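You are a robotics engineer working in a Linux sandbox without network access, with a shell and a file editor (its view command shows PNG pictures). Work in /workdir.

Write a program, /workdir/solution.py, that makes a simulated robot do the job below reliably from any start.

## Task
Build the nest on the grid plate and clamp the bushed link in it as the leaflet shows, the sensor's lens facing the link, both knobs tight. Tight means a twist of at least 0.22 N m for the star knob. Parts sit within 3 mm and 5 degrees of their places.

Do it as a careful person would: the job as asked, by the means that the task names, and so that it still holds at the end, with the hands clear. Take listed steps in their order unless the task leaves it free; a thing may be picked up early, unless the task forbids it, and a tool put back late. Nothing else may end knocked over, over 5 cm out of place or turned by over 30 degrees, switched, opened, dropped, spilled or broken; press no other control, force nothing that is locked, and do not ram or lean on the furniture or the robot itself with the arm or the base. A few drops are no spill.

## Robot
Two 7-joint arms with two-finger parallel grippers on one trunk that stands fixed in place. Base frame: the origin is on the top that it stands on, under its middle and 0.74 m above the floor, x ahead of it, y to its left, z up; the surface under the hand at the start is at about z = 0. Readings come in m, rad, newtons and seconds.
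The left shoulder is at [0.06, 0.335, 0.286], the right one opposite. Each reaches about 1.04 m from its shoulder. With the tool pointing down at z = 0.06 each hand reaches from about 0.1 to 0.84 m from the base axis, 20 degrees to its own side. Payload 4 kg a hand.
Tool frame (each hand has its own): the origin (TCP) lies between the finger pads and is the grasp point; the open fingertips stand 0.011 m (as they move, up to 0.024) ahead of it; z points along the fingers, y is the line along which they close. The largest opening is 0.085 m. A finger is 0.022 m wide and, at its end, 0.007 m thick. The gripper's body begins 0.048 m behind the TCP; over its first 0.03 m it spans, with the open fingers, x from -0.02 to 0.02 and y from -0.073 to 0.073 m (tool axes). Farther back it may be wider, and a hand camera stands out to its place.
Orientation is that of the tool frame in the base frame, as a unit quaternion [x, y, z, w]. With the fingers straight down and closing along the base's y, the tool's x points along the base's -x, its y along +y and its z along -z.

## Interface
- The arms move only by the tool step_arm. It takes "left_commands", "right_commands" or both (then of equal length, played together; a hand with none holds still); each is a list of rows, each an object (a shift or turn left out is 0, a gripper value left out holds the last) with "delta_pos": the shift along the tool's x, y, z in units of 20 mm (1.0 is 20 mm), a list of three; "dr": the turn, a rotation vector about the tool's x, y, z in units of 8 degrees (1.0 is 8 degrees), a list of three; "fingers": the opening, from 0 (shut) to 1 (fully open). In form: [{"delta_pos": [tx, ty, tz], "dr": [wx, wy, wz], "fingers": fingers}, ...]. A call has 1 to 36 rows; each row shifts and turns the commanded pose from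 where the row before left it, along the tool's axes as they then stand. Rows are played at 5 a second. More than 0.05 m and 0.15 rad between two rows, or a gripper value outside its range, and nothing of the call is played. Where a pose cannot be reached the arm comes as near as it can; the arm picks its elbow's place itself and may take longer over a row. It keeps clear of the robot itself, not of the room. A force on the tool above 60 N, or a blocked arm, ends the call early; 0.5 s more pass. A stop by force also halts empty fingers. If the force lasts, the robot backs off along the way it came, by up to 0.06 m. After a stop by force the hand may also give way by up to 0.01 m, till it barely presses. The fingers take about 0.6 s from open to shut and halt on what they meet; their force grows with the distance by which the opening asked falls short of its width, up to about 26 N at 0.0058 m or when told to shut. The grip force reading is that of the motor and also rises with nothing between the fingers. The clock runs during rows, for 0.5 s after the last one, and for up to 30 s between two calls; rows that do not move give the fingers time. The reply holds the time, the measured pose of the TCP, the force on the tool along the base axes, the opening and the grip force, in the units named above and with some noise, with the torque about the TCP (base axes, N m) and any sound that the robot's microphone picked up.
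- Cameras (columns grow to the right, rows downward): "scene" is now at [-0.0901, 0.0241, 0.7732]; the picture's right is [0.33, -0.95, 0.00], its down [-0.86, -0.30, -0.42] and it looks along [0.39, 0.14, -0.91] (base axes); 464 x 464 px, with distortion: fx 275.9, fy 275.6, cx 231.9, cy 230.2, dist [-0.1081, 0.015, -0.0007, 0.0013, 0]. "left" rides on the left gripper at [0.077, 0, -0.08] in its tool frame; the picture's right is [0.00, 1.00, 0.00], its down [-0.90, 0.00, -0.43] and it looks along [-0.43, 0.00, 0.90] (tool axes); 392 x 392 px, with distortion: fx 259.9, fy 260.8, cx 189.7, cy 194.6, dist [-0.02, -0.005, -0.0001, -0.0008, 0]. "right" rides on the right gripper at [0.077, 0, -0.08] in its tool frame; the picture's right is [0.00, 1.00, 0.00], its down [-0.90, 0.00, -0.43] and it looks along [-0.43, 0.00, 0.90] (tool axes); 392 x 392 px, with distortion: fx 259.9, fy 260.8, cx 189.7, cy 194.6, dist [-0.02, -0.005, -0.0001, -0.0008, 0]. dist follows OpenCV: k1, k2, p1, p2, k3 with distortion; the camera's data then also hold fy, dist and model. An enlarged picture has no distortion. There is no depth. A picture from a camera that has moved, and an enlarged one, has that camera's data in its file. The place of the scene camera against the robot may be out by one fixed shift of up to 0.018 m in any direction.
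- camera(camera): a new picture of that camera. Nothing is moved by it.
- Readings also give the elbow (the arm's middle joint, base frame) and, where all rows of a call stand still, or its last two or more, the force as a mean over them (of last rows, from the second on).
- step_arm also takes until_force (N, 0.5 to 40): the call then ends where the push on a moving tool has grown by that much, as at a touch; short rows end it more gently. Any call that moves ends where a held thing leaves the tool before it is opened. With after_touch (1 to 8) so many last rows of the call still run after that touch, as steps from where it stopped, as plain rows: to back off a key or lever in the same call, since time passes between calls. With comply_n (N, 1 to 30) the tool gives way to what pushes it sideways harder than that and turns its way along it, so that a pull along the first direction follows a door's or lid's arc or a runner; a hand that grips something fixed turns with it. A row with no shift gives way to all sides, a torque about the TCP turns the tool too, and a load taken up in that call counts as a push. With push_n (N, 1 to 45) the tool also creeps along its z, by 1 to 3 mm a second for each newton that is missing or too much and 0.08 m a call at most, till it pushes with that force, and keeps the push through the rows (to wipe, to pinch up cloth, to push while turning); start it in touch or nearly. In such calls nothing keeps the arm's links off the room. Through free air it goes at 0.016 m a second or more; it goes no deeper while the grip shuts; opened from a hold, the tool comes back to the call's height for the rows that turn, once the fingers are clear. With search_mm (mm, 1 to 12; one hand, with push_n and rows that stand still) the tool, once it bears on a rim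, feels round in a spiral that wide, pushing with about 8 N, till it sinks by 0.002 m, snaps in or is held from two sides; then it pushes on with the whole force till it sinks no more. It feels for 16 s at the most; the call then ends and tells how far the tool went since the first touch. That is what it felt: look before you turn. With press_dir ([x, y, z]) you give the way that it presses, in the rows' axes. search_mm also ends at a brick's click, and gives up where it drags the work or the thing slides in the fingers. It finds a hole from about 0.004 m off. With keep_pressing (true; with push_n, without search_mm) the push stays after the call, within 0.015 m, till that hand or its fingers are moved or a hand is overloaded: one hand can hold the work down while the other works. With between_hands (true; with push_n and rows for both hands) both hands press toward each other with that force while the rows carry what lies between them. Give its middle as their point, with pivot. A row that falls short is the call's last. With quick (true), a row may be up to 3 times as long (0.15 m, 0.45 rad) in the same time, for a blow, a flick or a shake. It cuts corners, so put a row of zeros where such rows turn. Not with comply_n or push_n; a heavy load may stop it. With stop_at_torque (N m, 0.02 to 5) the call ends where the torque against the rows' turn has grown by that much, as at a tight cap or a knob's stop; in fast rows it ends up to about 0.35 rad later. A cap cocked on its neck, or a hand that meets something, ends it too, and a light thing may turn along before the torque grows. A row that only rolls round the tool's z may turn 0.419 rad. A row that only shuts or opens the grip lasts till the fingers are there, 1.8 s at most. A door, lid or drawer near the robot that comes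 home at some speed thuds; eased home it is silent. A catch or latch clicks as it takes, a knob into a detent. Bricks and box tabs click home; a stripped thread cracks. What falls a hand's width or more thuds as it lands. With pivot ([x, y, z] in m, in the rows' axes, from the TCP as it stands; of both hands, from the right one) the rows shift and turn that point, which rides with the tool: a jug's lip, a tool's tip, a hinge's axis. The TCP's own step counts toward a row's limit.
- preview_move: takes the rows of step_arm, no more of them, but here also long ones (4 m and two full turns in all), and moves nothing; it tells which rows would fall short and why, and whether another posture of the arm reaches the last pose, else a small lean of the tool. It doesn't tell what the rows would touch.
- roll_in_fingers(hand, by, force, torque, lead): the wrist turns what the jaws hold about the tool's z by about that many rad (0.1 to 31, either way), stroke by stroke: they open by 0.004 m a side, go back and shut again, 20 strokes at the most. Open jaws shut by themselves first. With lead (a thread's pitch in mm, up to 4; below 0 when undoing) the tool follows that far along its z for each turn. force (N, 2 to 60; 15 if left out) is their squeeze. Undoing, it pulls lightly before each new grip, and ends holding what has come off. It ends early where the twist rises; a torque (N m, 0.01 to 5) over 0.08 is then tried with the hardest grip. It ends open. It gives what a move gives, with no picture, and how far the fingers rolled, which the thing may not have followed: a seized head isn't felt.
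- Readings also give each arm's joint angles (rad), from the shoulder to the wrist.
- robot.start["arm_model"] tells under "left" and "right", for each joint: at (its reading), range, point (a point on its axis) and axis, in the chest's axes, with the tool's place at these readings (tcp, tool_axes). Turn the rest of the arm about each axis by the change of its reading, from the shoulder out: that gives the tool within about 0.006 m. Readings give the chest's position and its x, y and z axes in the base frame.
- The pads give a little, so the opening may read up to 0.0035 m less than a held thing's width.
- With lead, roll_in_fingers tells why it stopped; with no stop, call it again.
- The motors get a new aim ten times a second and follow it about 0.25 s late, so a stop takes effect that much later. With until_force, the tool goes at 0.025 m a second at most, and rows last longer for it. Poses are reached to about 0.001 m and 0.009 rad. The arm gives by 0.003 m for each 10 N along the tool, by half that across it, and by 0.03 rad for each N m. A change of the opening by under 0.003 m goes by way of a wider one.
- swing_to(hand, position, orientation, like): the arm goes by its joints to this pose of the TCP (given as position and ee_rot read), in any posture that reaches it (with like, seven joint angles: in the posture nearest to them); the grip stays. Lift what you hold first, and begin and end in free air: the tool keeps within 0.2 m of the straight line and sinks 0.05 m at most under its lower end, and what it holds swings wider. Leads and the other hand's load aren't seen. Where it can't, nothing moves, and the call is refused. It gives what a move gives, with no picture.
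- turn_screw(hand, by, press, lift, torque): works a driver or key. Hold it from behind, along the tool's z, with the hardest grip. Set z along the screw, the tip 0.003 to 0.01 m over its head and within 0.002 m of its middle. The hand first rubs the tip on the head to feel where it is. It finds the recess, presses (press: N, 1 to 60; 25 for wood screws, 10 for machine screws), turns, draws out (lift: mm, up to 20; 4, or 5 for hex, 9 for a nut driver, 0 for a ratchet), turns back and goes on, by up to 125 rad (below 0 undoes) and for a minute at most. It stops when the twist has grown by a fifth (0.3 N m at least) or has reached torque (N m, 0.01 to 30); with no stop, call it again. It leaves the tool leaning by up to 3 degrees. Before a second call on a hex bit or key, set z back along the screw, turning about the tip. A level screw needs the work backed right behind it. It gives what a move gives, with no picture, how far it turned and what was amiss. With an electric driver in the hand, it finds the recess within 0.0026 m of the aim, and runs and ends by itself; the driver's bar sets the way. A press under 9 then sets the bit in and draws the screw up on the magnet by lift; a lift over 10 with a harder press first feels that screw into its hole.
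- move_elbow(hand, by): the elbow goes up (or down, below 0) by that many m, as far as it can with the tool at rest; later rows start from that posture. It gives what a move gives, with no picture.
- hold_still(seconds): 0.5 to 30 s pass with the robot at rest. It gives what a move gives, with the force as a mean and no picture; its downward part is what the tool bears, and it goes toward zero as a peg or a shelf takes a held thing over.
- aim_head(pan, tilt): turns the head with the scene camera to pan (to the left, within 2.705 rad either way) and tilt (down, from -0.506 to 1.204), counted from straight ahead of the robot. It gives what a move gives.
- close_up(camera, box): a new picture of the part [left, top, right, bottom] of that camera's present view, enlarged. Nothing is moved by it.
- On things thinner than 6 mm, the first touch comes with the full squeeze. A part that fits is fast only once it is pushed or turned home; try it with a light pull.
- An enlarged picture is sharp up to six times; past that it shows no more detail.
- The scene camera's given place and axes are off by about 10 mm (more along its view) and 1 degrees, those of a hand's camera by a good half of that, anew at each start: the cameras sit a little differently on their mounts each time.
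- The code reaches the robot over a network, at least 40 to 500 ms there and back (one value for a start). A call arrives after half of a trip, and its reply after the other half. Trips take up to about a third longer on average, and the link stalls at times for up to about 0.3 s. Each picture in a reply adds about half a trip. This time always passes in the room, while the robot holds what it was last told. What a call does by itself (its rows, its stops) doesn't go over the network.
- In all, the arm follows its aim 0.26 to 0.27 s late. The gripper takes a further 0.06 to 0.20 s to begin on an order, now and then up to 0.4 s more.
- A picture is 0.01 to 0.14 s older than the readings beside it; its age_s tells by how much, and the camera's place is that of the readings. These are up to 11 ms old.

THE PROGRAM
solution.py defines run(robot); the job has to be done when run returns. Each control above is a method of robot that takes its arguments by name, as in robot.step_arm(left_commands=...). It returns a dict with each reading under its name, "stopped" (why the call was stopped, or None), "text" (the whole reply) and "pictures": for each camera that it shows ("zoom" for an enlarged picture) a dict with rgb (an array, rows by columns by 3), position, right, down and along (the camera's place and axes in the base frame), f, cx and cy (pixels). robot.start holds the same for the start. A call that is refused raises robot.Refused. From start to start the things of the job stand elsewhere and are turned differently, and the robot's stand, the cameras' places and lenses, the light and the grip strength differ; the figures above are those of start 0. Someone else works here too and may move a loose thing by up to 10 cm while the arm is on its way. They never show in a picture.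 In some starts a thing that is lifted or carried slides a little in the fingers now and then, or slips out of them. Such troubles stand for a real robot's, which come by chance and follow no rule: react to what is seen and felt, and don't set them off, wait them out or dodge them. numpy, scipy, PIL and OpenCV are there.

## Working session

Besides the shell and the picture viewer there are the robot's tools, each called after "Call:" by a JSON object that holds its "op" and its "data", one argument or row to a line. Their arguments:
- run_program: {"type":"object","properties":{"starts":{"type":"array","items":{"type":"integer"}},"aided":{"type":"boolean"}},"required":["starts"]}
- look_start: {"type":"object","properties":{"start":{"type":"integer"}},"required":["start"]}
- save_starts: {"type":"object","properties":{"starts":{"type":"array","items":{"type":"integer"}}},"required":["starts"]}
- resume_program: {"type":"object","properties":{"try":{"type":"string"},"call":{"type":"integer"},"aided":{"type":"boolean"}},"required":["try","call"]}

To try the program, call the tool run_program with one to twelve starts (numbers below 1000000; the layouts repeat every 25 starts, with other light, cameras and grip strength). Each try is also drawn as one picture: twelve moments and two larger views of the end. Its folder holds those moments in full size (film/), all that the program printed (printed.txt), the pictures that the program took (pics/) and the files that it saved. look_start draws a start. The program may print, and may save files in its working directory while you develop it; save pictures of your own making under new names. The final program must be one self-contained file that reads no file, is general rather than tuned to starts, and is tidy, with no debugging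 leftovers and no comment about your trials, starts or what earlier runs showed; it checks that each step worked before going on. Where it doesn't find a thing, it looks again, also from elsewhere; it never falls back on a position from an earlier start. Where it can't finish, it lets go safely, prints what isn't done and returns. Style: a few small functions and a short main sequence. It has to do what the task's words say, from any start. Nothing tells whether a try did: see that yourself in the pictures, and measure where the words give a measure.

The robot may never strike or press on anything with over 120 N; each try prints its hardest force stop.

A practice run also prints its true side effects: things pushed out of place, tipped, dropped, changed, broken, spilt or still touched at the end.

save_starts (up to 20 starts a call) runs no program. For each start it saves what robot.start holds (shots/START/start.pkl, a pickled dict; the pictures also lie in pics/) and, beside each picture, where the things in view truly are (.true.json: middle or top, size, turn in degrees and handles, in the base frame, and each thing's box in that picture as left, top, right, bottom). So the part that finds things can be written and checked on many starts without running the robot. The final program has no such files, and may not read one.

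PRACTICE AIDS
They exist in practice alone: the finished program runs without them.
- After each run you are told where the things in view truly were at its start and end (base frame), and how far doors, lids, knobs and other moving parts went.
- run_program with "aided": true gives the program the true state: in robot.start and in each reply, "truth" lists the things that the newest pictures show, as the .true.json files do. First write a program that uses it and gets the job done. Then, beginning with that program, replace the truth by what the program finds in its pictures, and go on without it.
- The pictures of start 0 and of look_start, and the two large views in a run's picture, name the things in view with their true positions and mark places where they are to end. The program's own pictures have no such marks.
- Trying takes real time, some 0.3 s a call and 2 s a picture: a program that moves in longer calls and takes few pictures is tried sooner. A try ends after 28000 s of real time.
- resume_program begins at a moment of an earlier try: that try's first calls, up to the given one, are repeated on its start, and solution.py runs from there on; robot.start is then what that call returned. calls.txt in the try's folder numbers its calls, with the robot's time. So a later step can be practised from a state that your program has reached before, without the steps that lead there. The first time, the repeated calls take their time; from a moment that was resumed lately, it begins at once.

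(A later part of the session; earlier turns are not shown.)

Call:
{"op": "run_program", "data": {
  "starts": [0,1,2,3,6,7,8,13]
}}

```text
start 0: the program ran to its end; ended at 1134 s after 330 calls; force stops 0; side effects: none; picture: runs/010_start0/film.png
truly, at the start (base frame, m): rest pad middle [0.247, 0.39, 0.019], turned 144.0 degrees; part sensor middle [0.612, 0.585, 0.03], turned -53.0 degrees; locating pin middle [0.561, 0.433, 0.03], turned 92.0 degrees; heel post middle [0.355, 0.356, 0.027], turned -50.0 degrees; heel post middle [0.482, 0.148, 0.027], turned 15.0 degrees; alloy link middle [0.185, -0.186, 0.017], turned -103.0 degrees; orange bush middle [0.325, 0.672, 0.018], turned -85.0 degrees; clamp strap middle [0.541, -0.169, 0.006], turned 42.0 degrees; thick washer middle [0.484, 0.515, 0.011], turned -107.0 degrees; clamp strap middle [0.315, -0.244, 0.006], turned 13.0 degrees; thick washer middle [0.467, 0.457, 0.011], turned -107.0 degrees; star knob middle [0.183, 0.156, 0.011], turned 83.0 degrees; star knob middle [0.416, -0.264, 0.011], turned -97.0 degrees; leaflet middle [0.619, 0.175, 0.133], turned -93.0 degrees; washer stand middle [0.476, 0.486, 0.006], turned -107.0 degrees; blue parts board middle [0.325, 0.495, 0.011], turned -90.0 degrees
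truly, at the end (base frame, m): rest pad middle [0.255, 0.199, 0.037], turned -108.0 degrees; rest pad middle [0.305, 0.25, 0.037], turned 129.0 degrees; rest pad middle [0.305, 0.15, 0.037], turned -111.0 degrees; part sensor middle [0.355, 0.3, 0.048], turned -90.0 degrees; locating pin middle [0.305, 0.3, 0.048], turned 10.0 degrees; locating pin middle [0.305, 0.1, 0.048], turned -58.0 degrees; alloy link middle [0.284, 0.2, 0.073], turned -90.0 degrees; orange bush middle [0.305, 0.2, 0.081], turned 124.0 degrees; clamp strap middle [0.355, 0.15, 0.078], turned 90.0 degrees; thick washer middle [0.354, 0.15, 0.087], turned 177.0 degrees; clamp strap middle [0.356, 0.25, 0.078], turned 90.0 degrees; star knob middle [0.355, 0.15, 0.101], turned 33.0 degrees; star knob middle [0.355, 0.25, 0.101], turned -46.0 degrees; blue parts board middle [0.325, 0.495, 0.011], turned -90.0 degrees
1127 The nest is built and both knobs are tight.
t 1133.9 real 1651 calls 330

start 1: the program ran to its end; ended at 1278 s after 410 calls; force stops 0; side effects: none; picture: runs/010_start1/film.png
truly, at the start (base frame, m): rest pad middle [0.498, 0.483, 0.019], turned -109.0 degrees; rest pad middle [0.151, 0.358, 0.019], turned 40.0 degrees; part sensor middle [0.49, 0.181, 0.03], turned 119.0 degrees; locating pin middle [0.471, 0.303, 0.03], turned 52.0 degrees; locating pin middle [0.572, 0.485, 0.03], turned -151.0 degrees; heel post middle [0.484, 0.382, 0.027], turned -78.0 degrees; heel post middle [0.168, 0.188, 0.027], turned -56.0 degrees; alloy link middle [0.177, -0.151, 0.017], turned 60.0 degrees; orange bush middle [0.189, 0.241, 0.018], turned -12.0 degrees; clamp strap middle [0.358, -0.079, 0.006], turned -4.0 degrees; thick washer middle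 [0.424, 0.469, 0.011], turned -97.0 degrees; clamp strap middle [0.448, -0.064, 0.006], turned -49.0 degrees; thick washer middle [0.416, 0.409, 0.011], turned -97.0 degrees; star knob middle [0.466, -0.218, 0.011], turned 13.0 degrees; star knob middle [0.352, -0.228, 0.011], turned 163.0 degrees; leaflet middle [0.622, 0.161, 0.133], turned -89.0 degrees
truly, at the end (base frame, m): part sensor middle [0.355, 0.25, 0.048], turned -90.0 degrees; heel post middle [0.405, 0.1, 0.045], turned -48.0 degrees; alloy link middle [0.285, 0.15, 0.073], turned -90.0 degrees; orange bush middle [0.305, 0.15, 0.081], turned -11.0 degrees; clamp strap middle [0.355, 0.099, 0.078], turned -90.0 degrees; clamp strap middle [0.355, 0.2, 0.078], turned -90.0 degrees; thick washer middle [0.354, 0.1, 0.087], turned -99.0 degrees; star knob middle [0.355, 0.2, 0.101], turned -59.0 degrees; star knob middle [0.355, 0.1, 0.101], turned 178.0 degrees; blue parts board middle [0.325, 0.445, 0.011], turned -90.0 degrees; washer stand middle [0.421, 0.438, 0.006], turned -98.0 degrees; type block middle [0.335, -0.9, 0.01], turned -90.0 degrees
204 Another go at the pad: the right arm found no way to [0.258 0.145 0.103]
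204 Setting the part down where the hand is: the right arm found no way to [0.056 0.158 0.07 ]
227 Another go at the pad: the right arm found no way to [0.258 0.156 0.101]
227 Setting the part down where the hand is: the right arm found no way to [0.044 0.163 0.069]
254 Another go at the pad: the right arm found no way to [0.25  0.151 0.101]
254 Setting the part down where the hand is: the right arm found no way to [0.055 0.163 0.069]
565 Another go at the sensor: the sensor would not go home
653 The link is no longer where it was.
653 Another go at the link: the link is not where it was
1268 The nest is built and both knobs are tight.
t 1278.0 real 1937 calls 410

start 2: the program ran to its end; ended at 1130 s after 360 calls; force stops 0; side effects: none; picture: runs/010_start2/film.png
truly, at the start (base frame, m): rest pad middle [0.264, 0.307, 0.019], turned -45.0 degrees; rest pad middle [0.401, 0.584, 0.019], turned 8.0 degrees; rest pad middle [0.463, 0.395, 0.019], turned 142.0 degrees; part sensor middle [0.422, 0.235, 0.03], turned 112.0 degrees; locating pin middle [0.515, 0.426, 0.03], turned 65.0 degrees; locating pin middle [0.45, 0.522, 0.03], turned -169.0 degrees; heel post middle [0.156, 0.362, 0.027], turned 10.0 degrees; heel post middle [0.116, 0.274, 0.027], turned -90.0 degrees; alloy link middle [0.299, -0.186, 0.017], turned -101.0 degrees; orange bush middle [0.428, 0.308, 0.018], turned 49.0 degrees; clamp strap middle [0.156, -0.124, 0.006], turned -22.0 degrees; thick washer middle [0.397, 0.529, 0.011], turned -96.0 degrees; clamp strap middle [0.401, -0.059, 0.006], turned 0.0 degrees; thick washer middle [0.39, 0.469, 0.011], turned -96.0 degrees; star knob middle [0.131, 0.154, 0.011], turned -34.0 degrees; star knob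 middle [0.406, -0.176, 0.011], turned 49.0 degrees
truly, at the end (base frame, m): rest pad middle [0.255, 0.1, 0.037], turned -80.0 degrees; rest pad middle [0.205, 0.15, 0.037], turned 22.0 degrees; part sensor middle [0.305, 0.25, 0.048], turned -90.0 degrees; alloy link middle [0.235, 0.15, 0.073], turned -90.0 degrees; orange bush middle [0.255, 0.15, 0.081], turned -26.0 degrees; clamp strap middle [0.304, 0.1, 0.078], turned 90.0 degrees; clamp strap middle [0.304, 0.201, 0.078], turned 90.0 degrees; thick washer middle [0.304, 0.1, 0.087], turned -113.0 degrees; star knob middle [0.305, 0.1, 0.101], turned -91.0 degrees; star knob middle [0.305, 0.2, 0.101], turned -17.0 degrees; blue parts board middle [0.275, 0.445, 0.011], turned -90.0 degrees; washer stand middle [0.393, 0.499, 0.006], turned -96.0 degrees
339 Another go at the post: the post is not where it was
593 Another go at the strap: the strap slipped out of the fingers
1123 The nest is built and both knobs are tight.
t 1129.7 real 1666 calls 360

start 3: the program ran to its end; ended at 1079 s after 365 calls; force stops 0; side effects: none; picture: runs/010_start3/film.png
truly, at the start (base frame, m): rest pad middle [0.403, 0.641, 0.019], turned -32.0 degrees; rest pad middle [0.455, 0.397, 0.019], turned 150.0 degrees; rest pad middle [0.385, 0.371, 0.019], turned -156.0 degrees; locating pin middle [0.512, 0.522, 0.03], turned -46.0 degrees; locating pin middle [0.355, 0.653, 0.012], turned 4.0 degrees; heel post middle [0.475, 0.666, 0.027], turned 45.0 degrees; alloy link middle [0.191, -0.027, 0.017], turned -72.0 degrees; orange bush middle [0.463, 0.173, 0.018], turned -148.0 degrees; clamp strap middle [0.379, -0.104, 0.006], turned -176.0 degrees; thick washer middle [0.46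, 0.532, 0.011], turned -94.0 degrees; clamp strap middle [0.596, -0.145, 0.006], turned -72.0 degrees; thick washer middle [0.456, 0.472, 0.011], turned -94.0 degrees; star knob middle [0.438, -0.097, 0.011], turned -120.0 degrees; star knob middle [0.45, -0.206, 0.011], turned 121.0 degrees; blue parts board middle [0.325, 0.495, 0.011], turned -90.0 degrees; washer stand middle [0.458, 0.502, 0.006], turned -94.0 degrees
truly, at the end (base frame, m): rest pad middle [0.305, 0.15, 0.037], turned 75.0 degrees; part sensor middle [0.355, 0.3, 0.048], turned -90.0 degrees; locating pin middle [0.305, 0.1, 0.048], turned -136.0 degrees; locating pin middle [0.305, 0.3, 0.048], turned 57.0 degrees; heel post middle [0.405, 0.15, 0.045], turned -45.0 degrees; alloy link middle [0.285, 0.2, 0.073], turned -90.0 degrees; orange bush middle [0.305, 0.199, 0.081], turned -118.0 degrees; clamp strap middle [0.354, 0.25, 0.078], turned -90.0 degrees; thick washer middle [0.355, 0.149, 0.087], turned -123.0 degrees; clamp strap middle [0.355, 0.15, 0.078], turned -90.0 degrees; star knob middle [0.355, 0.25, 0.101], turned -120.0 degrees; star knob middle [0.355, 0.15, 0.101], turned 166.0 degrees; blue parts board middle [0.325, 0.495, 0.011], turned -90.0 degrees; washer stand middle [0.458, 0.502, 0.006], turned -94.0 degrees
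844 Another go at the knob: the fingers did not close on the knob
1072 The nest is built and both knobs are tight.
t 1079.5 real 1759 calls 365

start 6: the program ran to its end; ended at 1319 s after 422 calls; force stops 0; side effects: none; picture: runs/010_start6/film.png
truly, at the start (base frame, m): rest pad middle [0.248, 0.374, 0.019], turned -131.0 degrees; rest pad middle [0.52, 0.445, 0.019], turned -73.0 degrees; rest pad middle [0.471, 0.629, 0.019], turned -141.0 degrees; part sensor middle [0.114, 0.269, 0.03], turned 9.0 degrees; locating pin middle [0.442, 0.385, 0.03], turned -4.0 degrees; heel post middle [0.426, 0.529, 0.013], turned -92.0 degrees; heel post middle [0.4, 0.424, 0.027], turned -94.0 degrees; alloy link middle [0.175, -0.093, 0.017], turned -71.0 degrees; orange bush middle [0.509, 0.561, 0.018], turned 100.0 degrees; clamp strap middle [0.49, -0.122, 0.006], turned 20.0 degrees; thick washer middle [0.435, 0.565, 0.011], turned -90.0 degrees; clamp strap middle [0.299, -0.066, 0.006], turned -165.0 degrees; thick washer middle [0.435, 0.505, 0.011], turned -90.0 degrees; star knob middle [0.323, -0.244, 0.011], turned -14.0 degrees; star knob middle [0.392, -0.261, 0.011], turned -13.0 degrees; blue parts board middle [0.325, 0.495, 0.011], turned -90.0 degrees
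truly, at the end (base frame, m): rest pad middle [0.305, 0.25, 0.037], turned -161.0 degrees; rest pad middle [0.255, 0.2, 0.037], turned 146.0 degrees; rest pad middle [0.305, 0.15, 0.037], turned 113.0 degrees; part sensor middle [0.112, 0.269, 0.03], turned 5.0 degrees; locating pin middle [0.305, 0.1, 0.048], turned -35.0 degrees; locating pin middle [0.305, 0.3, 0.048], turned 111.0 degrees; heel post middle [0.405, 0.25, 0.045], turned -146.0 degrees; heel post middle [0.405, 0.15, 0.045], turned -109.0 degrees; alloy link middle [0.175, -0.093, 0.017], turned -71.0 degrees; orange bush middle [0.509, 0.561, 0.018], turned 100.0 degrees; clamp strap middle [0.49, -0.122, 0.006], turned 20.0 degrees; thick washer middle [0.435, 0.565, 0.011], turned -90.0 degrees; clamp strap middle [0.299, -0.066, 0.006], turned -165.0 degrees; thick washer middle [0.435, 0.505, 0.011], turned -90.0 degrees; star knob middle [0.323, -0.244, 0.011], turned -14.0 degrees; star knob middle [0.392, -0.261, 0.011], turned -13.0 degrees
421 The pad is no longer where it was.
421 Another go at the pad: the pad is not where it was
802 Another go at the sensor: the right arm found no way to [0.344 0.3   0.118]
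802 Setting the part down where the hand is: the right arm found no way to [0.109 0.155 0.086]
846 Another go at the sensor: the fingers did not close on the sensor
925 Another go at the sensor: the right arm found no way to [0.344 0.3   0.103]
925 Setting the part down where the hand is: the right arm found no way to [0.11  0.165 0.07 ]
967 Another go at the sensor: the right arm found no way to [0.089 0.16  0.086]
967 Setting the part down where the hand is: the right arm found no way to [0.102 0.15  0.086]
1002 Another go at the sensor: the sensor needs another grip
1043 Another go at the sensor: the sensor cannot be put down as it is held
1043 Setting the part down where the hand is: the sensor cannot be put down as it is held
1073 Another go at the sensor: the sensor needs another grip
1112 Another go at the sensor: the fingers did not close on the sensor
1190 Another go at the sensor: the right arm found no way to [0.344 0.3   0.103]
1190 Setting the part down where the hand is: the sensor cannot be put down as it is held
1228 Another go at the sensor: the right arm found no way to [0.344 0.3   0.103]
1228 Setting the part down where the hand is: the sensor cannot be put down as it is held
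1279 Another go at the sensor: the right arm found no way to [0.355 0.283 0.117]
1279 Setting the part down where the hand is: the right arm found no way to [0.115 0.151 0.085]
1290 Another go at the sensor: the right arm found no way to [0.122 0.269 0.111]
t 1319.4 real 2218 calls 422

start 7: the program ran to its end; ended at 1437 s after 436 calls; force stops 0; side effects: none; picture: runs/010_start7/film.png
truly, at the start (base frame, m): rest pad middle [0.56, 0.487, 0.019], turned 48.0 degrees; rest pad middle [0.169, 0.374, 0.019], turned 99.0 degrees; rest pad middle [0.485, 0.463, 0.019], turned -65.0 degrees; part sensor middle [0.273, 0.318, 0.016], turned 68.0 degrees; locating pin middle [0.423, 0.483, 0.012], turned 82.0 degrees; locating pin middle [0.427, 0.361, 0.03], turned -73.0 degrees; heel post middle [0.411, 0.199, 0.027], turned -11.0 degrees; heel post middle [0.431, 0.431, 0.027], turned 26.0 degrees; alloy link middle [0.099, -0.126, 0.017], turned 171.0 degrees; clamp strap middle [0.296, -0.093, 0.006], turned -131.0 degrees; thick washer middle [0.385, 0.515, 0.011], turned -90.0 degrees; clamp strap middle [0.364, -0.293, 0.006], turned -121.0 degrees; thick washer middle [0.385, 0.455, 0.011], turned -90.0 degrees; star knob middle [0.264, -0.207, 0.011], turned -102.0 degrees; star knob middle [0.429, -0.058, 0.011], turned -82.0 degrees; leaflet middle [0.562, 0.196, 0.133], turned -89.0 degrees
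truly, at the end (base frame, m): part sensor middle [0.305, 0.25, 0.048], turned -91.0 degrees; locating pin middle [0.256, 0.051, 0.049], turned 155.0 degrees; heel post middle [0.355, 0.1, 0.045], turned -5.0 degrees; alloy link middle [0.237, 0.152, 0.073], turned -90.0 degrees; orange bush middle [0.257, 0.151, 0.081], turned -170.0 degrees; clamp strap middle [0.306, 0.2, 0.078], turned -90.0 degrees; clamp strap middle [0.304, 0.1, 0.078], turned -90.0 degrees; thick washer middle [0.305, 0.1, 0.087], turned 180.0 degrees; star knob middle [0.305, 0.2, 0.101], turned -104.0 degrees; star knob middle [0.305, 0.1, 0.101], turned -75.0 degrees; blue parts board middle [0.275, 0.445, 0.011], turned -90.0 degrees; washer stand middle [0.385, 0.485, 0.006], turned -90.0 degrees
292 Another go at the pad: the fingers did not close on the pad
395 The post is no longer where it was.
406 Another go at the pin: the pin cannot be put down as it is held
406 Setting the part down where the hand is: the pin cannot be put down as it is held
652 Another go at the sensor: the right arm found no way to [0.052 0.154 0.072]
964 Another go at the knob: the knob slipped out of the fingers
1432 The nest is built and both knobs are tight.
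t 1437.0 real 2277 calls 436

start 8: the program ran to its end; ended at 1281 s after 381 calls; force stops 0; side effects: none; picture: runs/010_start8/film.png
truly, at the start (base frame, m): rest pad middle [0.168, 0.248, 0.019], turned 49.0 degrees; rest pad middle [0.142, 0.328, 0.019], turned -4.0 degrees; rest pad middle [0.193, 0.33, 0.019], turned 155.0 degrees; part sensor middle [0.324, 0.364, 0.022], turned 27.0 degrees; locating pin middle [0.598, 0.614, 0.03], turned 156.0 degrees; heel post middle [0.544, 0.467, 0.027], turned 157.0 degrees; heel post middle [0.472, 0.346, 0.027], turned -8.0 degrees; alloy link middle [0.141, -0.046, 0.017], turned -95.0 degrees; orange bush middle [0.456, 0.631, 0.018], turned 48.0 degrees; clamp strap middle [0.265, -0.086, 0.006], turned -2.0 degrees; thick washer middle [0.476, 0.545, 0.011], turned -121.0 degrees; clamp strap middle [0.423, -0.104, 0.006], turned 162.0 degrees; thick washer middle [0.446, 0.493, 0.011], turned -121.0 degrees; star knob middle [0.318, -0.268, 0.011], turned 22.0 degrees; star knob middle [0.627, -0.17, 0.011], turned -112.0 degrees; washer stand middle [0.461, 0.519, 0.006], turned -121.0 degrees
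truly, at the end (base frame, m): part sensor middle [0.355, 0.3, 0.048], turned -90.0 degrees; locating pin middle [0.305, 0.1, 0.048], turned 6.0 degrees; alloy link middle [0.285, 0.2, 0.073], turned -90.0 degrees; orange bush middle [0.305, 0.2, 0.081], turned -72.0 degrees; clamp strap middle [0.354, 0.151, 0.078], turned 90.0 degrees; clamp strap middle [0.355, 0.25, 0.078], turned -90.0 degrees; thick washer middle [0.355, 0.15, 0.087], turned -137.0 degrees; star knob middle [0.355, 0.25, 0.101], turned 52.0 degrees; star knob middle [0.355, 0.15, 0.101], turned -66.0 degrees; figure seven punch middle [0.309, -0.77, 0.03], turned -90.0 degrees; blue parts board middle [0.34, 0.501, 0.011], turned -88.0 degrees; figure one punch middle [0.361, -0.77, 0.03], turned -90.0 degrees; figure two punch middle [0.361, -0.81, 0.03], turned -90.0 degrees; type block middle [0.335, -0.85, 0.01], turned -90.0 degrees; washer stand middle [0.461, 0.519, 0.006], turned -121.0 degrees
255 Another go at the pad: the right arm found no way to [0.258 0.195 0.102]
255 Setting the part down where the hand is: the right arm found no way to [0.106 0.162 0.07 ]
281 Another go at the pad: the right arm found no way to [0.258 0.205 0.101]
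281 Setting the part down where the hand is: the right arm found no way to [0.094 0.16  0.069]
310 Another go at the pad: the right arm found no way to [0.248 0.198 0.102]
310 Setting the part down where the hand is: the right arm found no way to [0.106 0.157 0.069]
1273 The nest is built and both knobs are tight.
t 1280.7 real 1895 calls 381

start 13: the program ran to its end; ended at 930 s after 338 calls; force stops 0; side effects: none; picture: runs/010_start13/film.png
truly, at the start (base frame, m): rest pad middle [0.588, 0.527, 0.019], turned -39.0 degrees; rest pad middle [0.617, 0.463, 0.019], turned -131.0 degrees; rest pad middle [0.443, 0.213, 0.019], turned 101.0 degrees; part sensor middle [0.423, 0.154, 0.03], turned 177.0 degrees; locating pin middle [0.481, 0.258, 0.03], turned -143.0 degrees; locating pin middle [0.423, 0.282, 0.03], turned -8.0 degrees; heel post middle [0.303, 0.48, 0.027], turned 149.0 degrees; heel post middle [0.348, 0.532, 0.027], turned -52.0 degrees; alloy link middle [-0.116, 0.105, 0.017], turned 37.0 degrees; orange bush middle [0.271, 0.41, 0.018], turned 40.0 degrees; clamp strap middle [0.097, -0.037, 0.006], turned -34.0 degrees; thick washer middle [0.641, 0.325, 0.011], turned -163.0 degrees; clamp strap middle [0.171, -0.134, 0.006], turned 31.0 degrees; thick washer middle [0.584, 0.308, 0.011], turned -163.0 degrees; star knob middle [-0.021, -0.108, 0.011], turned -48.0 degrees; star knob middle [0.251, -0.197, 0.011], turned -35.0 degrees
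truly, at the end (base frame, m): rest pad middle [0.18, 0.244, 0.037], turned -9.0 degrees; rest pad middle [0.251, 0.244, 0.037], turned -102.0 degrees; rest pad middle [0.18, 0.173, 0.037], turned 27.0 degrees; part sensor middle [0.322, 0.244, 0.048], turned -135.0 degrees; locating pin middle [0.145, 0.138, 0.048], turned -143.0 degrees; heel post middle [0.322, 0.173, 0.045], turned 104.0 degrees; heel post middle [0.251, 0.103, 0.045], turned 158.0 degrees; alloy link middle [-0.238, 0.061, 0.017], turned 90.0 degrees; orange bush middle [0.271, 0.41, 0.018], turned 40.0 degrees; clamp strap middle [0.097, -0.037, 0.006], turned -34.0 degrees; clamp strap middle [0.171, -0.134, 0.006], turned 31.0 degrees; star knob middle [-0.021, -0.108, 0.011], turned -48.0 degrees; star knob middle [0.251, -0.197, 0.011], turned -35.0 degrees; leaflet middle [0.464, 0.013, 0.133], turned -136.0 degrees
145 Trying another viewpoint: the left arm found no way to [-0.116 -0.109  0.234]
145 Trying another viewpoint: the left arm found no way to [-0.204 -0.022  0.257]
145 Trying another viewpoint: the left arm found no way to [-0.296 -0.027  0.234]
154 Trying another viewpoint: the right arm found no way to [-0.23  -0.058  0.254]
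163 Trying another viewpoint: the right arm found no way to [-0.049  0.115  0.193]
163 Trying another viewpoint: the right arm found no way to [-0.032  0.116  0.193]
163 Trying another viewpoint: the right arm found no way to [-0.015  0.111  0.193]
182 Trying another viewpoint: the left arm found no way to [-0.087  0.074  0.193]
521 Another go at the link: the left arm found no way to [0.222 0.209 0.143]
545 Another go at the link: the left arm found no way to [0.217 0.207 0.144]
592 Another go at the link: the right arm found no way to [-0.261  0.06   0.09 ]
614 Another go at the link: the left arm found no way to [0.216 0.205 0.145]
647 Another go at the link: the left arm found no way to [0.218 0.206 0.144]
682 Another go at the link: the left arm found no way to [0.216 0.204 0.144]
719 Another go at the link: the left arm found no way to [0.216 0.199 0.141]
757 Another go at the link: the left arm found no way to [0.218 0.207 0.143]
803 Another go at the link: the right arm found no way to [-0.262  0.057  0.091]
827 Another go at the link: the right arm found no way to [0.222 0.202 0.144]
864 Another go at the link: the right arm found no way to [0.222 0.203 0.145]
907 Another go at the link: the right arm found no way to [0.223 0.209 0.143]
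926 The right arm fell short by 94 mm: stopped in row 23 (right hand): the arm was blocked (upper arm on something outside); the commanded pose is now the
928 The right arm fell short by 127 mm: stopped in row 7 (right hand): the arm was blocked (upper arm on something outside); the commanded pose is now the
930 The right arm fell short by 126 mm: stopped in row 5 (right hand): the arm was blocked (upper arm on something outside); the commanded pose is now the
930 While standing down: the right arm found no way to [ 0.183 -0.225  0.3  ]
t 930.1 real 1647 calls 338
```

```bash
cd /workdir; cut -c1-230 runs/010_start0/debug.txt | sed -n 1,130p
```

```text
    1     0   0 > calibrate right 0.03
    6     5   0   travel left [0.111 0.611 0.266] off 1.1 dt 5.2 dq 0.29
   10     8   0   travel right [0.36  0.199 0.272] off 0.5 dt 2.5 dq 0.01
   15    11   1   travel right [0.293 0.143 0.156] off 1.1 dt 3.2 dq 0.10
   21    16   2   travel right [0.397 0.113 0.173] off 0.6 dt 4.9 dq 0.32
   26    19   3   travel right [0.251 0.211 0.138] off 0.7 dt 3.3 dq 0.58
   35    26   4   travel right [0.289 0.155 0.141] off 0.8 dt 7.4 dq 0.37
   41    30   5   travel right [0.326 0.285 0.203] off 1.9 dt 3.1 dq 0.35
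   52    38   6   travel right [ 0.111 -0.612  0.266] off 1.6 dt 8.5 dq 1.20
   52    38   6 > calibrate_scene 
   57    38   8 > calibrate left 0.001
   62    44   8   travel left [0.319 0.162 0.271] off 1.2 dt 5.7 dq 0.68
   67    47   9   travel left [0.289 0.256 0.143] off 0.6 dt 3.6 dq 0.79
   73    52  10   travel left [0.266 0.119 0.209] off 0.7 dt 4.3 dq 0.98
   81    58  11   travel left [0.352 0.284 0.174] off 1.4 dt 6.5 dq 1.07
   91    66  12   travel left [0.289 0.248 0.127] off 1.1 dt 7.5 dq 0.81
   99    72  13   travel left [0.438 0.218 0.18 ] off 1.5 dt 5.8 dq 0.17
  103    72  14 > search 
  110    80  14   travel left [0.111 0.611 0.266] off 1.3 dt 8.6 dq 0.75
  181    80  28 study scene [board[324.5 494.9  11. ] l0 h90, stand[474.7 486.2   5.2] l0 h74, sensor[611.9 585.1  29.9] l0 h-53, washer[466.4 457.5  11. ] l0 h0, washer[483.9 514.8  11. ] l0 h0, pin[560.1 432.6  30. ] l0 h0, post
  182    80  28 study scene [] ['link', 'strap', 'bush', 'knob', 'pin', 'pad', 'post']
  213    80  30 study scene [pad[247.1 389.9  19. ] l0 h0, post[482.4 148.7  27. ] l0 h0] ['link', 'strap', 'bush', 'knob', 'pin', 'pad']
  255    80  31 study scene [knob[183.1 155.5  11. ] l0 h-7] ['link', 'strap', 'bush', 'knob', 'pin', 'pad']
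  261    80  32 study scene [strap[ 541.4 -168.7    6. ] l0 h42] ['link', 'strap', 'bush', 'knob', 'pin', 'pad']
  280    80  32 study scene [] ['link', 'strap', 'bush', 'knob', 'pin', 'pad']
  301    80  34 study scene [strap[ 315.5 -243.8    6. ] l0 h13, knob[ 415.9 -263.8   11. ] l0 h53] ['link', 'bush', 'pin', 'pad']
  315    80  34 study scene [link[ 186.1 -185.9   17. ] l0 h-103] ['bush', 'pin', 'pad']
  315    80  34 > suspects   [, , , , , , , ]
  361    80  36 < suspects [0.39 pad[ 644.2 -442.4   17.4] l122 h90, 0.39 pad[ 375.3 -442.1   18.1] l122 h90]
  368   160  36   travel left [0.192 0.582 0.254] off 1.8 dt 80.0 dq 0.61
  376   160  39 study left [pin[153.8 639.3  30. ] l0 h0, pad[147.6 374.2  19. ] l0 h0] ['bush', 'pad']
  376   160  39 > suspects  left []
  379   160  39 < suspects []
  386   171  39   travel left [0.577 0.129 0.254] off 1.9 dt 10.7 dq 0.22
  388   171  40 study left [] ['bush', 'pad']
  388   171  40 > suspects  left []
  388   171  40 < suspects []
  393   177  40   travel left [0.372 0.698 0.254] off 2.2 dt 6.1 dq 0.22
  399   177  43 study left [pad[230.4 643.   19. ] l0 h0, bush[325.4 671.8  17.2] l0 h0] []
  399   177  43 > suspects  left []
  399   177  43 < suspects []
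  399   177  43 > inspect  pad[ 644.2 -442.4   17.4] l122 h90
  399   177  43   inspected []
  399   177  43 > inspect  pad[ 375.3 -442.1   18.1] l122 h90
  399   177  43   inspected []
  399   177  43 > next_plan  pad  0
  403   177  43 < next_plan [1.415, pad[230.4 643.   19. ] l0 h0, left, [0, , 0.0238, 0.0338], [, , 24]]
  403   177  43 > take  [1.415, pad[230.4 643.   19. ] l0 h0, left, [0, , 0.0238, 0.0338], [, , 24]]
  408   186  43       #66 step_arm {} [228.4 643.1  92.9] F [0.2, -0.2, 1.3] open 33.7 None
  408   186  43   travel left [0.23  0.643 0.092] off 2.1 dt 8.6 
  408   186  43 > sight  left pad[230.4 643.   19. ] l0 h0
  410   186  44 study left [] []
  412   186  45     refit 0.88 pad[230.4 643.3  19. ] l0 h0 d [-0.   0.3  0. ] dh 0.0
  414   189  45       #69 step_arm {} [230.  642.2  72.5] F [0.9, 0.1, 0.0] open 33.7 None
  417   191  45       #70 step_arm {'until_force': 5} [230.1 642.5  41.9] F [-0.3, -0.2, 0.5] open 33.7 None
  418   192  45       #71 step_arm {} [230.2 642.6  42. ] F [-0.3, -0.9, -0.3] open 23.7 None
  423   195  45       #72 step_arm {} [230.2 641.9  92.8] F [0.2, 1.0, -0.3] open 23.7 None
  423   195  45 > see_grip left
  425   195  46     inhand 0.91 [ 0.3 -0.2 -0.5] [-0.3 -0.3 -0. ]
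  425   195  46 < see_grip False
  425   195  46 > bring left [, , 24]
  434   201  46   travel left [0.305 0.15  0.099] off 1.3 dt 6.0 
  434   201  46 > see_grip left
  437   201  47     inhand 0.93 [ 0.4 -0.2 -0.5] [-0.3 -0.2 -0. ]
  437   201  47 < see_grip False
  437   201  47 < bring [, True]
  437   201  47 > press_home left 
  440   203  47       #76 step_arm {} [306.9 149.6  78.9] F [0.2, 0.1, -1.1] open 23.7 None
  445   206  47       #77 step_arm {'until_force': 6} [305.6 150.4  59.9] F [-3.6, 0.1, 2.7] open 23.7 None
  451   211  48 > misfit  pad[305.3 150.7  36.9] l0 h15  []
  452   211  48     refit 0.92 pad[306.2 150.3  37.9] l0 h15 d [1.4 0.3 0.4] dh 0.0
  452   211  48 NOTE A pad is in its place.
  452   211  48 > next_plan  pad  0
  456   211  48 < next_plan [3.072, pad[247.1 389.9  19. ] l0 h0, left, [1.4, , 0.0238, 0.0338], [, , 24]]
  456   211  48 > take  [3.072, pad[247.1 389.9  19. ] l0 h0, left, [1.4, , 0.0238, 0.0338], [, , 24]]
  462   219  48       #81 step_arm {} [252.8 391.7  93.8] F [0.7, -0.3, 0.4] open 34.0 None
  462   219  48   travel left [0.253 0.391 0.094] off 0.6 dt 7.7 
  462   219  48 > sight  left pad[247.1 389.9  19. ] l0 h0
  465   219  49 study left [] []
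  467   219  50     refit 0.92 pad[246.6 389.7  19. ] l0 h0 d [-0.4 -0.2  0. ] dh 0.0
  469   222  50       #84 step_arm {} [251.6 391.6  73.9] F [-0.4, -0.1, 0.0] open 34.0 None
  471   224  50       #85 step_arm {'until_force': 5} [252.7 391.2  43.6] F [-0.6, -0.3, -0.6] open 34.0 None
  473   225  50       #86 step_arm {} [253.  391.3  43.6] F [0.4, 0.2, 0.7] open 24.0 None
  476   228  50       #87 step_arm {} [253.9 391.8  93.4] F [-0.6, -0.4, -1.4] open 24.0 None
  476   228  50 > see_grip left
  478   228  51     inhand 0.87 [ 0.4 -0.2 -0.5] [ 0.1 -0.6 -0. ]
  478   228  51 < see_grip False
  478   228  51 > bring left [, , 24]
  483   231  51   travel left [0.312 0.25  0.101] off 1.6 dt 3.2 
  483   231  51 > see_grip left
  485   231  52     inhand 0.88 [ 0.3 -0.2 -0.3] [ 0.  -0.2 -0. ]
  485   231  52 < see_grip False
  485   231  52 < bring [, True]
  485   231  52 > press_home left 
  487   233  52       #91 step_arm {} [310.6 249.5  79.2] F [0.2, 0.7, -1.3] open 24.0 None
  492   236  52       #92 step_arm {'until_force': 6} [311.4 249.7  61.3] F [-0.5, -0.5, 3.4] open 24.0 None
  497   241  53 > misfit  pad[304.9 249.8  36.7] l0 h-15  []
  498   241  53     refit 0.95 pad[305.4 249.9  37.4] l0 h-15 d [ 0.5 -0.2 -0. ] dh -0.0
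  498   241  53 NOTE A pad is in its place.
  498   241  53 > next_plan  pad  0
  507   241  53 < next_plan [3.777, pad[147.6 374.2  19. ] l0 h0, right, [1.4, , 0.0238, 0.0338], [, , 24]]
  507   241  53 > take  [3.777, pad[147.6 374.2  19. ] l0 h0, right, [1.4, , 0.0238, 0.0338], [, , 24]]
  513   248  53       #96 step_arm {} [110.5 612.1 264.3] F [0.4, -0.1, 0.4] open 34.0 None
  513   248  53   travel left [0.111 0.611 0.266] off 2.3 dt 7.8 dq 0.67
  526   259  53       #97 step_arm {} [337.  311.3 275.7] F [0.2, 0.0, -0.3] open 34.0 None
  528   261  53       #98 step_arm {} [151.6 372.   94. ] F [0.5, 0.6, -0.8] open 34.0 None
  528   261  53   travel right [0.153 0.371 0.094] off 1.8 dt 12.7 
  528   261  53 > sight  right pad[147.6 374.2  19. ] l0 h0
  530   261  54 study right [] []
  532   261  55     refit 0.88 pad[147.6 373.6  19. ] l0 h0 d [-0.  -0.6  0. ] dh 0.0
  534   264  55       #101 step_arm {} [151.9 370.9  74.3] F [-0.3, -0.4, -0.5] open 34.0 None
  536   267  55       #102 step_arm {'until_force': 5} [152.1 370.   43.8] F [0.5, 0.7, 0.1] open 34.0 None
  538   268  55       #103 step_arm {} [152.4 370.   44.1] F [0.6, 0.4, 0.6] open 23.8 None
  542   270  55       #104 step_arm {} [152.9 370.6  93.8] F [-0.6, 0.5, -1.2] open 23.8 None
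  542   270  55 > see_grip right
  544   270  56     inhand 0.86 [0.  0.1 0.4] [ 1.  -0.2 -0.4]
  544   270  56 < see_grip False
  544   270  56 > bring right [, , 24]
  553   276  56   travel right [0.258 0.195 0.102] off 1.9 dt 5.5 
  553   276  56 > see_grip right
  555   276  57     inhand 0.86 [ 0.3  0.1 -0.2] [ 1.  -0.8 -0.4]
  555   276  57 < see_grip False
  555   276  57 < bring [, True]
  555   276  57 > press_home right 
  557   278  57       #108 step_arm {} [257.6 195.2  80.1] F [-0.4, 0.4, -0.9] open 23.8 None
  562   282  57       #109 step_arm {'until_force': 6} [258.3 194.1  62.2] F [-0.7, 2.5, 1.9] open 23.8 None
  567   285  58 > misfit  pad[255.3 199.2  37.1] l0 h-30  []
  568   285  58     refit 0.95 pad[255.3 199.6  36.7] l0 h-30 d [ 0.4 -0.5 -0.7] dh 0.0
  568   285  58 NOTE A pad is in its place.
  568   285  58 > next_plan  pin  0
```

View /workdir/runs/010_start13/film.png

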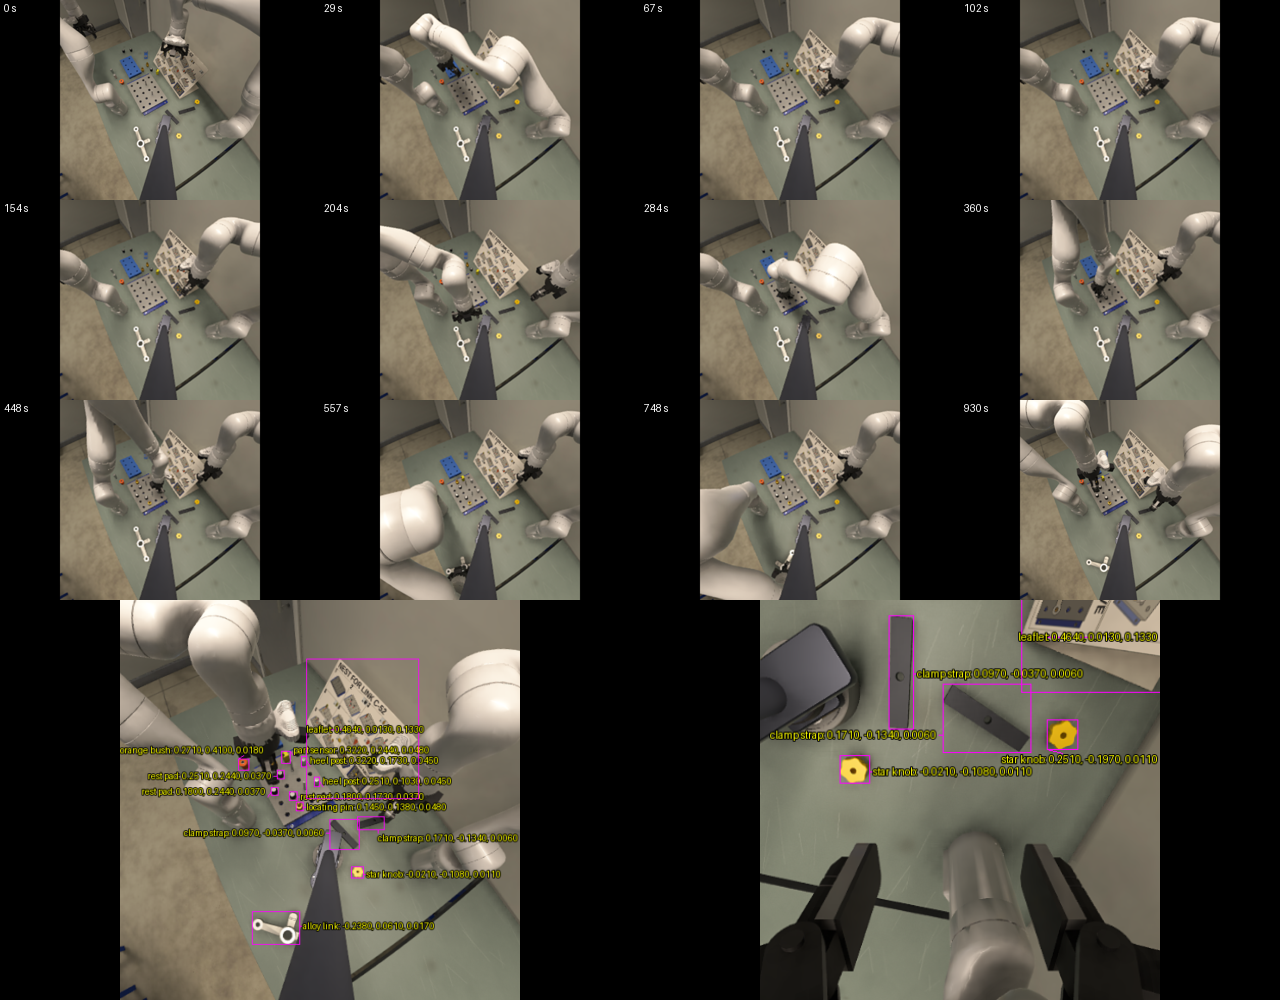

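```bash
cd /workdir && grep -n "travel\|NOTE" runs/010_start13/debug.txt | cut -c1-200 | sed -n '1,30p;58,200p' | cut -d: -f2- | grep -v "^$" | tail -95; tail -8 runs/010_start13/debug.txt | cut -c1-330
```

```text
    7     5   0   travel left [0.111 0.611 0.266] off 1.3 dt 4.8 dq 0.34
    9     7   0   travel right [0.257 0.2   0.272] off 0.9 dt 2.5 dq 0.02
   15    10   1   travel right [0.199 0.13  0.171] off 0.3 dt 2.8 dq 0.05
   21    14   2   travel right [0.306 0.117 0.188] off 0.5 dt 4.4 dq 0.27
   26    18   3   travel right [0.146 0.19  0.153] off 1.3 dt 3.0 dq 0.66
   36    24   4   travel right [0.193 0.141 0.155] off 0.5 dt 6.7 dq 0.41
   43    29   5   travel right [0.258 0.264 0.222] off 2.7 dt 4.9 dq 0.36
   53    34   6   travel right [ 0.202 -0.082  0.266] off 1.1 dt 5.0 dq 0.06
   65    42   8   travel left [0.263 0.217 0.272] off 0.7 dt 7.9 dq 0.39
   70    45   9   travel left [0.228 0.128 0.158] off 1.8 dt 3.0 dq 0.67
   78    51  10   travel left [0.147 0.126 0.224] off 0.7 dt 5.9 dq 0.90
   85    55  11   travel left [0.277 0.26  0.142] off 1.8 dt 4.0 dq 0.17
   90    60  12   travel left [0.285 0.165 0.142] off 0.4 dt 4.6 dq 0.02
   95    62  13   travel left [0.142 0.196 0.204] off 1.3 dt 2.6 dq 0.28
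  102    67  14   travel left [0.111 0.611 0.266] off 2.0 dt 5.3 dq 1.25
  258   113  41   travel left [0.422 0.153 0.156] off 1.4 dt 45.4 dq 0.22
  267   119  42   travel left [0.419 0.187 0.152] off 1.6 dt 5.9 dq 0.87
  328   140  43   travel left [0.434 0.029 0.254] off 1.2 dt 21.5 dq 0.82
  335   145  44   travel left [0.206 0.521 0.254] off 1.0 dt 5.0 dq 1.13
  342   145  45 NOTE Trying another viewpoint: the left arm found no way to [-0.116 -0.109  0.234]
  347   145  45 NOTE Trying another viewpoint: the left arm found no way to [-0.204 -0.022  0.257]
  353   145  45 NOTE Trying another viewpoint: the left arm found no way to [-0.296 -0.027  0.234]
  360   154  45   travel left [0.111 0.611 0.266] off 1.8 dt 8.8 dq 1.39
  363   154  45 NOTE Trying another viewpoint: the right arm found no way to [-0.23  -0.058  0.254]
  375   163  45   travel right [-0.22  -0.069  0.254] off 1.9 dt 9.1 dq 0.43
  399   163  47 NOTE Trying another viewpoint: the right arm found no way to [-0.049  0.115  0.193]
  402   163  47 NOTE Trying another viewpoint: the right arm found no way to [-0.032  0.116  0.193]
  405   163  47 NOTE Trying another viewpoint: the right arm found no way to [-0.015  0.111  0.193]
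  420   182  47   travel right [ 0.183 -0.225  0.3  ] off 1.1 dt 18.9 dq 0.68
  421   182  47 NOTE Trying another viewpoint: the left arm found no way to [-0.087  0.074  0.193]
  796   429  81   travel left [0.349 0.533 0.106] off 1.8 dt 3.0 
  819   442  84   travel left [0.251 0.102 0.114] off 1.2 dt 6.0 
  834   451  86 NOTE A post is in its place.
  839   455  86   travel left [0.305 0.479 0.105] off 0.7 dt 4.7 
  857   466  89   travel left [0.324 0.17  0.113] off 1.2 dt 3.6 
  870   475  91 NOTE A post is in its place.
  881   482  91   travel left [0.423 0.155 0.118] off 1.3 dt 7.5 
  899   493  94   travel left [0.322 0.244 0.126] off 2.1 dt 3.4 
  912   501  96 NOTE A sensor is in its place.
  929   512  96   travel left [-0.133  0.122  0.09 ] off 2.4 dt 11.6 
  948   521  99 NOTE Another go at the link: the left arm found no way to [0.222 0.209 0.143]
  960   528  99   travel left [-0.263  0.058  0.065] off 0.7 dt 7.0 
  972   536  99   travel left [-0.261  0.06   0.09 ] off 1.5 dt 3.6 
  991   545 102 NOTE Another go at the link: the left arm found no way to [0.217 0.207 0.144]
  999   552 102   travel left [-0.26   0.059  0.066] off 1.2 dt 6.5 
 1078   592 102   travel left [0.163 0.205 0.3  ] off 3.0 dt 35.0 dq 0.54
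 1081   592 102 NOTE Another go at the link: the right arm found no way to [-0.261  0.06   0.09 ]
 1098   606 102   travel left [-0.263  0.062  0.09 ] off 2.1 dt 13.4 
 1115   614 105 NOTE Another go at the link: the left arm found no way to [0.216 0.205 0.145]
 1124   621 105   travel left [-0.261  0.059  0.066] off 1.2 dt 6.8 
 1152   638 105   travel left [-0.258  0.059  0.09 ] off 0.7 dt 12.2 
 1170   647 108 NOTE Another go at the link: the left arm found no way to [0.218 0.206 0.144]
 1178   653 108   travel left [-0.261  0.058  0.066] off 0.5 dt 6.1 
 1214   673 108   travel left [-0.264  0.06   0.09 ] off 1.4 dt 14.9 
 1232   682 111 NOTE Another go at the link: the left arm found no way to [0.216 0.204 0.144]
 1240   688 111   travel left [-0.262  0.058  0.065] off 0.9 dt 5.9 
 1272   710 111   travel left [-0.265  0.056  0.087] off 1.0 dt 17.6 
 1287   719 114 NOTE Another go at the link: the left arm found no way to [0.216 0.199 0.141]
 1292   724 114   travel left [-0.266  0.056  0.063] off 0.6 dt 5.1 
 1334   748 114   travel left [-0.26   0.058  0.09 ] off 0.7 dt 19.2 
 1352   757 117 NOTE Another go at the link: the left arm found no way to [0.218 0.207 0.143]
 1360   762 117   travel left [-0.26   0.059  0.065] off 0.4 dt 5.8 
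 1454   803 117   travel left [0.14  0.189 0.3  ] off 2.7 dt 34.6 dq 0.71
 1456   803 117 NOTE Another go at the link: the right arm found no way to [-0.262  0.057  0.091]
 1474   819 117   travel right [-0.264  0.055  0.091] off 3.9 dt 16.0 
 1491   827 120 NOTE Another go at the link: the right arm found no way to [0.222 0.202 0.144]
 1501   836 120   travel right [-0.176  0.142  0.066] off 1.1 dt 9.3 
 1526   856 120   travel right [-0.176  0.142  0.091] off 1.3 dt 13.8 
 1545   864 123 NOTE Another go at the link: the right arm found no way to [0.222 0.203 0.145]
 1565   877 123   travel right [-0.266  0.063  0.067] off 1.8 dt 13.0 
 1597   899 123   travel right [-0.264  0.057  0.089] off 1.5 dt 16.6 
 1618   907 126 NOTE Another go at the link: the right arm found no way to [0.223 0.209 0.143]
 1618   907 126 NOTE Stopping, as the link could not be put in its place. Not in place: link, bush, strap, strap, washer, washer, knob, knob.
 1627   915 126   travel right [-0.263  0.055  0.065] off 1.9 dt 8.0 
 1642   926 126 NOTE The right arm fell short by 94 mm: stopped in row 23 (right hand): the arm was blocked (upper arm on something outside); the commanded pose is now the measured one
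 1644   928 126 NOTE The right arm fell short by 127 mm: stopped in row 7 (right hand): the arm was blocked (upper arm on something outside); the commanded pose is now the measured one
 1647   930 126 NOTE The right arm fell short by 126 mm: stopped in row 5 (right hand): the arm was blocked (upper arm on something outside); the commanded pose is now the measured one
 1647   930 126 NOTE While standing down: the right arm found no way to [ 0.183 -0.225  0.3  ]
 1636   921 126       #335 step_arm {} [-264.4   56.2   90.3] F [-0.3, -0.5, -0.4] open 58.0 None
 1642   926 126       #336 step_arm {} [ 193.2 -132.   301.9] F [0.8, 0.7, -0.1] open 58.0 stopped in row 23 (right hand): the arm was blocked (upper arm on something outside); the commanded pose is now the measured one
 1642   926 126 NOTE The right arm fell short by 94 mm: stopped in row 23 (right hand): the arm was blocked (upper arm on something outside); the commanded pose is now the measured one
 1644   928 126       #337 step_arm {} [ 121.2 -113.5  304.5] F [1.3, -1.3, -0.3] open 58.0 stopped in row 7 (right hand): the arm was blocked (upper arm on something outside); the commanded pose is now the measured one
 1644   928 126 NOTE The right arm fell short by 127 mm: stopped in row 7 (right hand): the arm was blocked (upper arm on something outside); the commanded pose is now the measured one
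 1647   930 126       #338 step_arm {} [ 117.6 -117.3  301.7] F [-0.2, -0.2, -0.3] open 58.0 stopped in row 5 (right hand): the arm was blocked (upper arm on something outside); the commanded pose is now the measured one
 1647   930 126 NOTE The right arm fell short by 126 mm: stopped in row 5 (right hand): the arm was blocked (upper arm on something outside); the commanded pose is now the measured one
 1647   930 126 NOTE While standing down: the right arm found no way to [ 0.183 -0.225  0.3  ]
```

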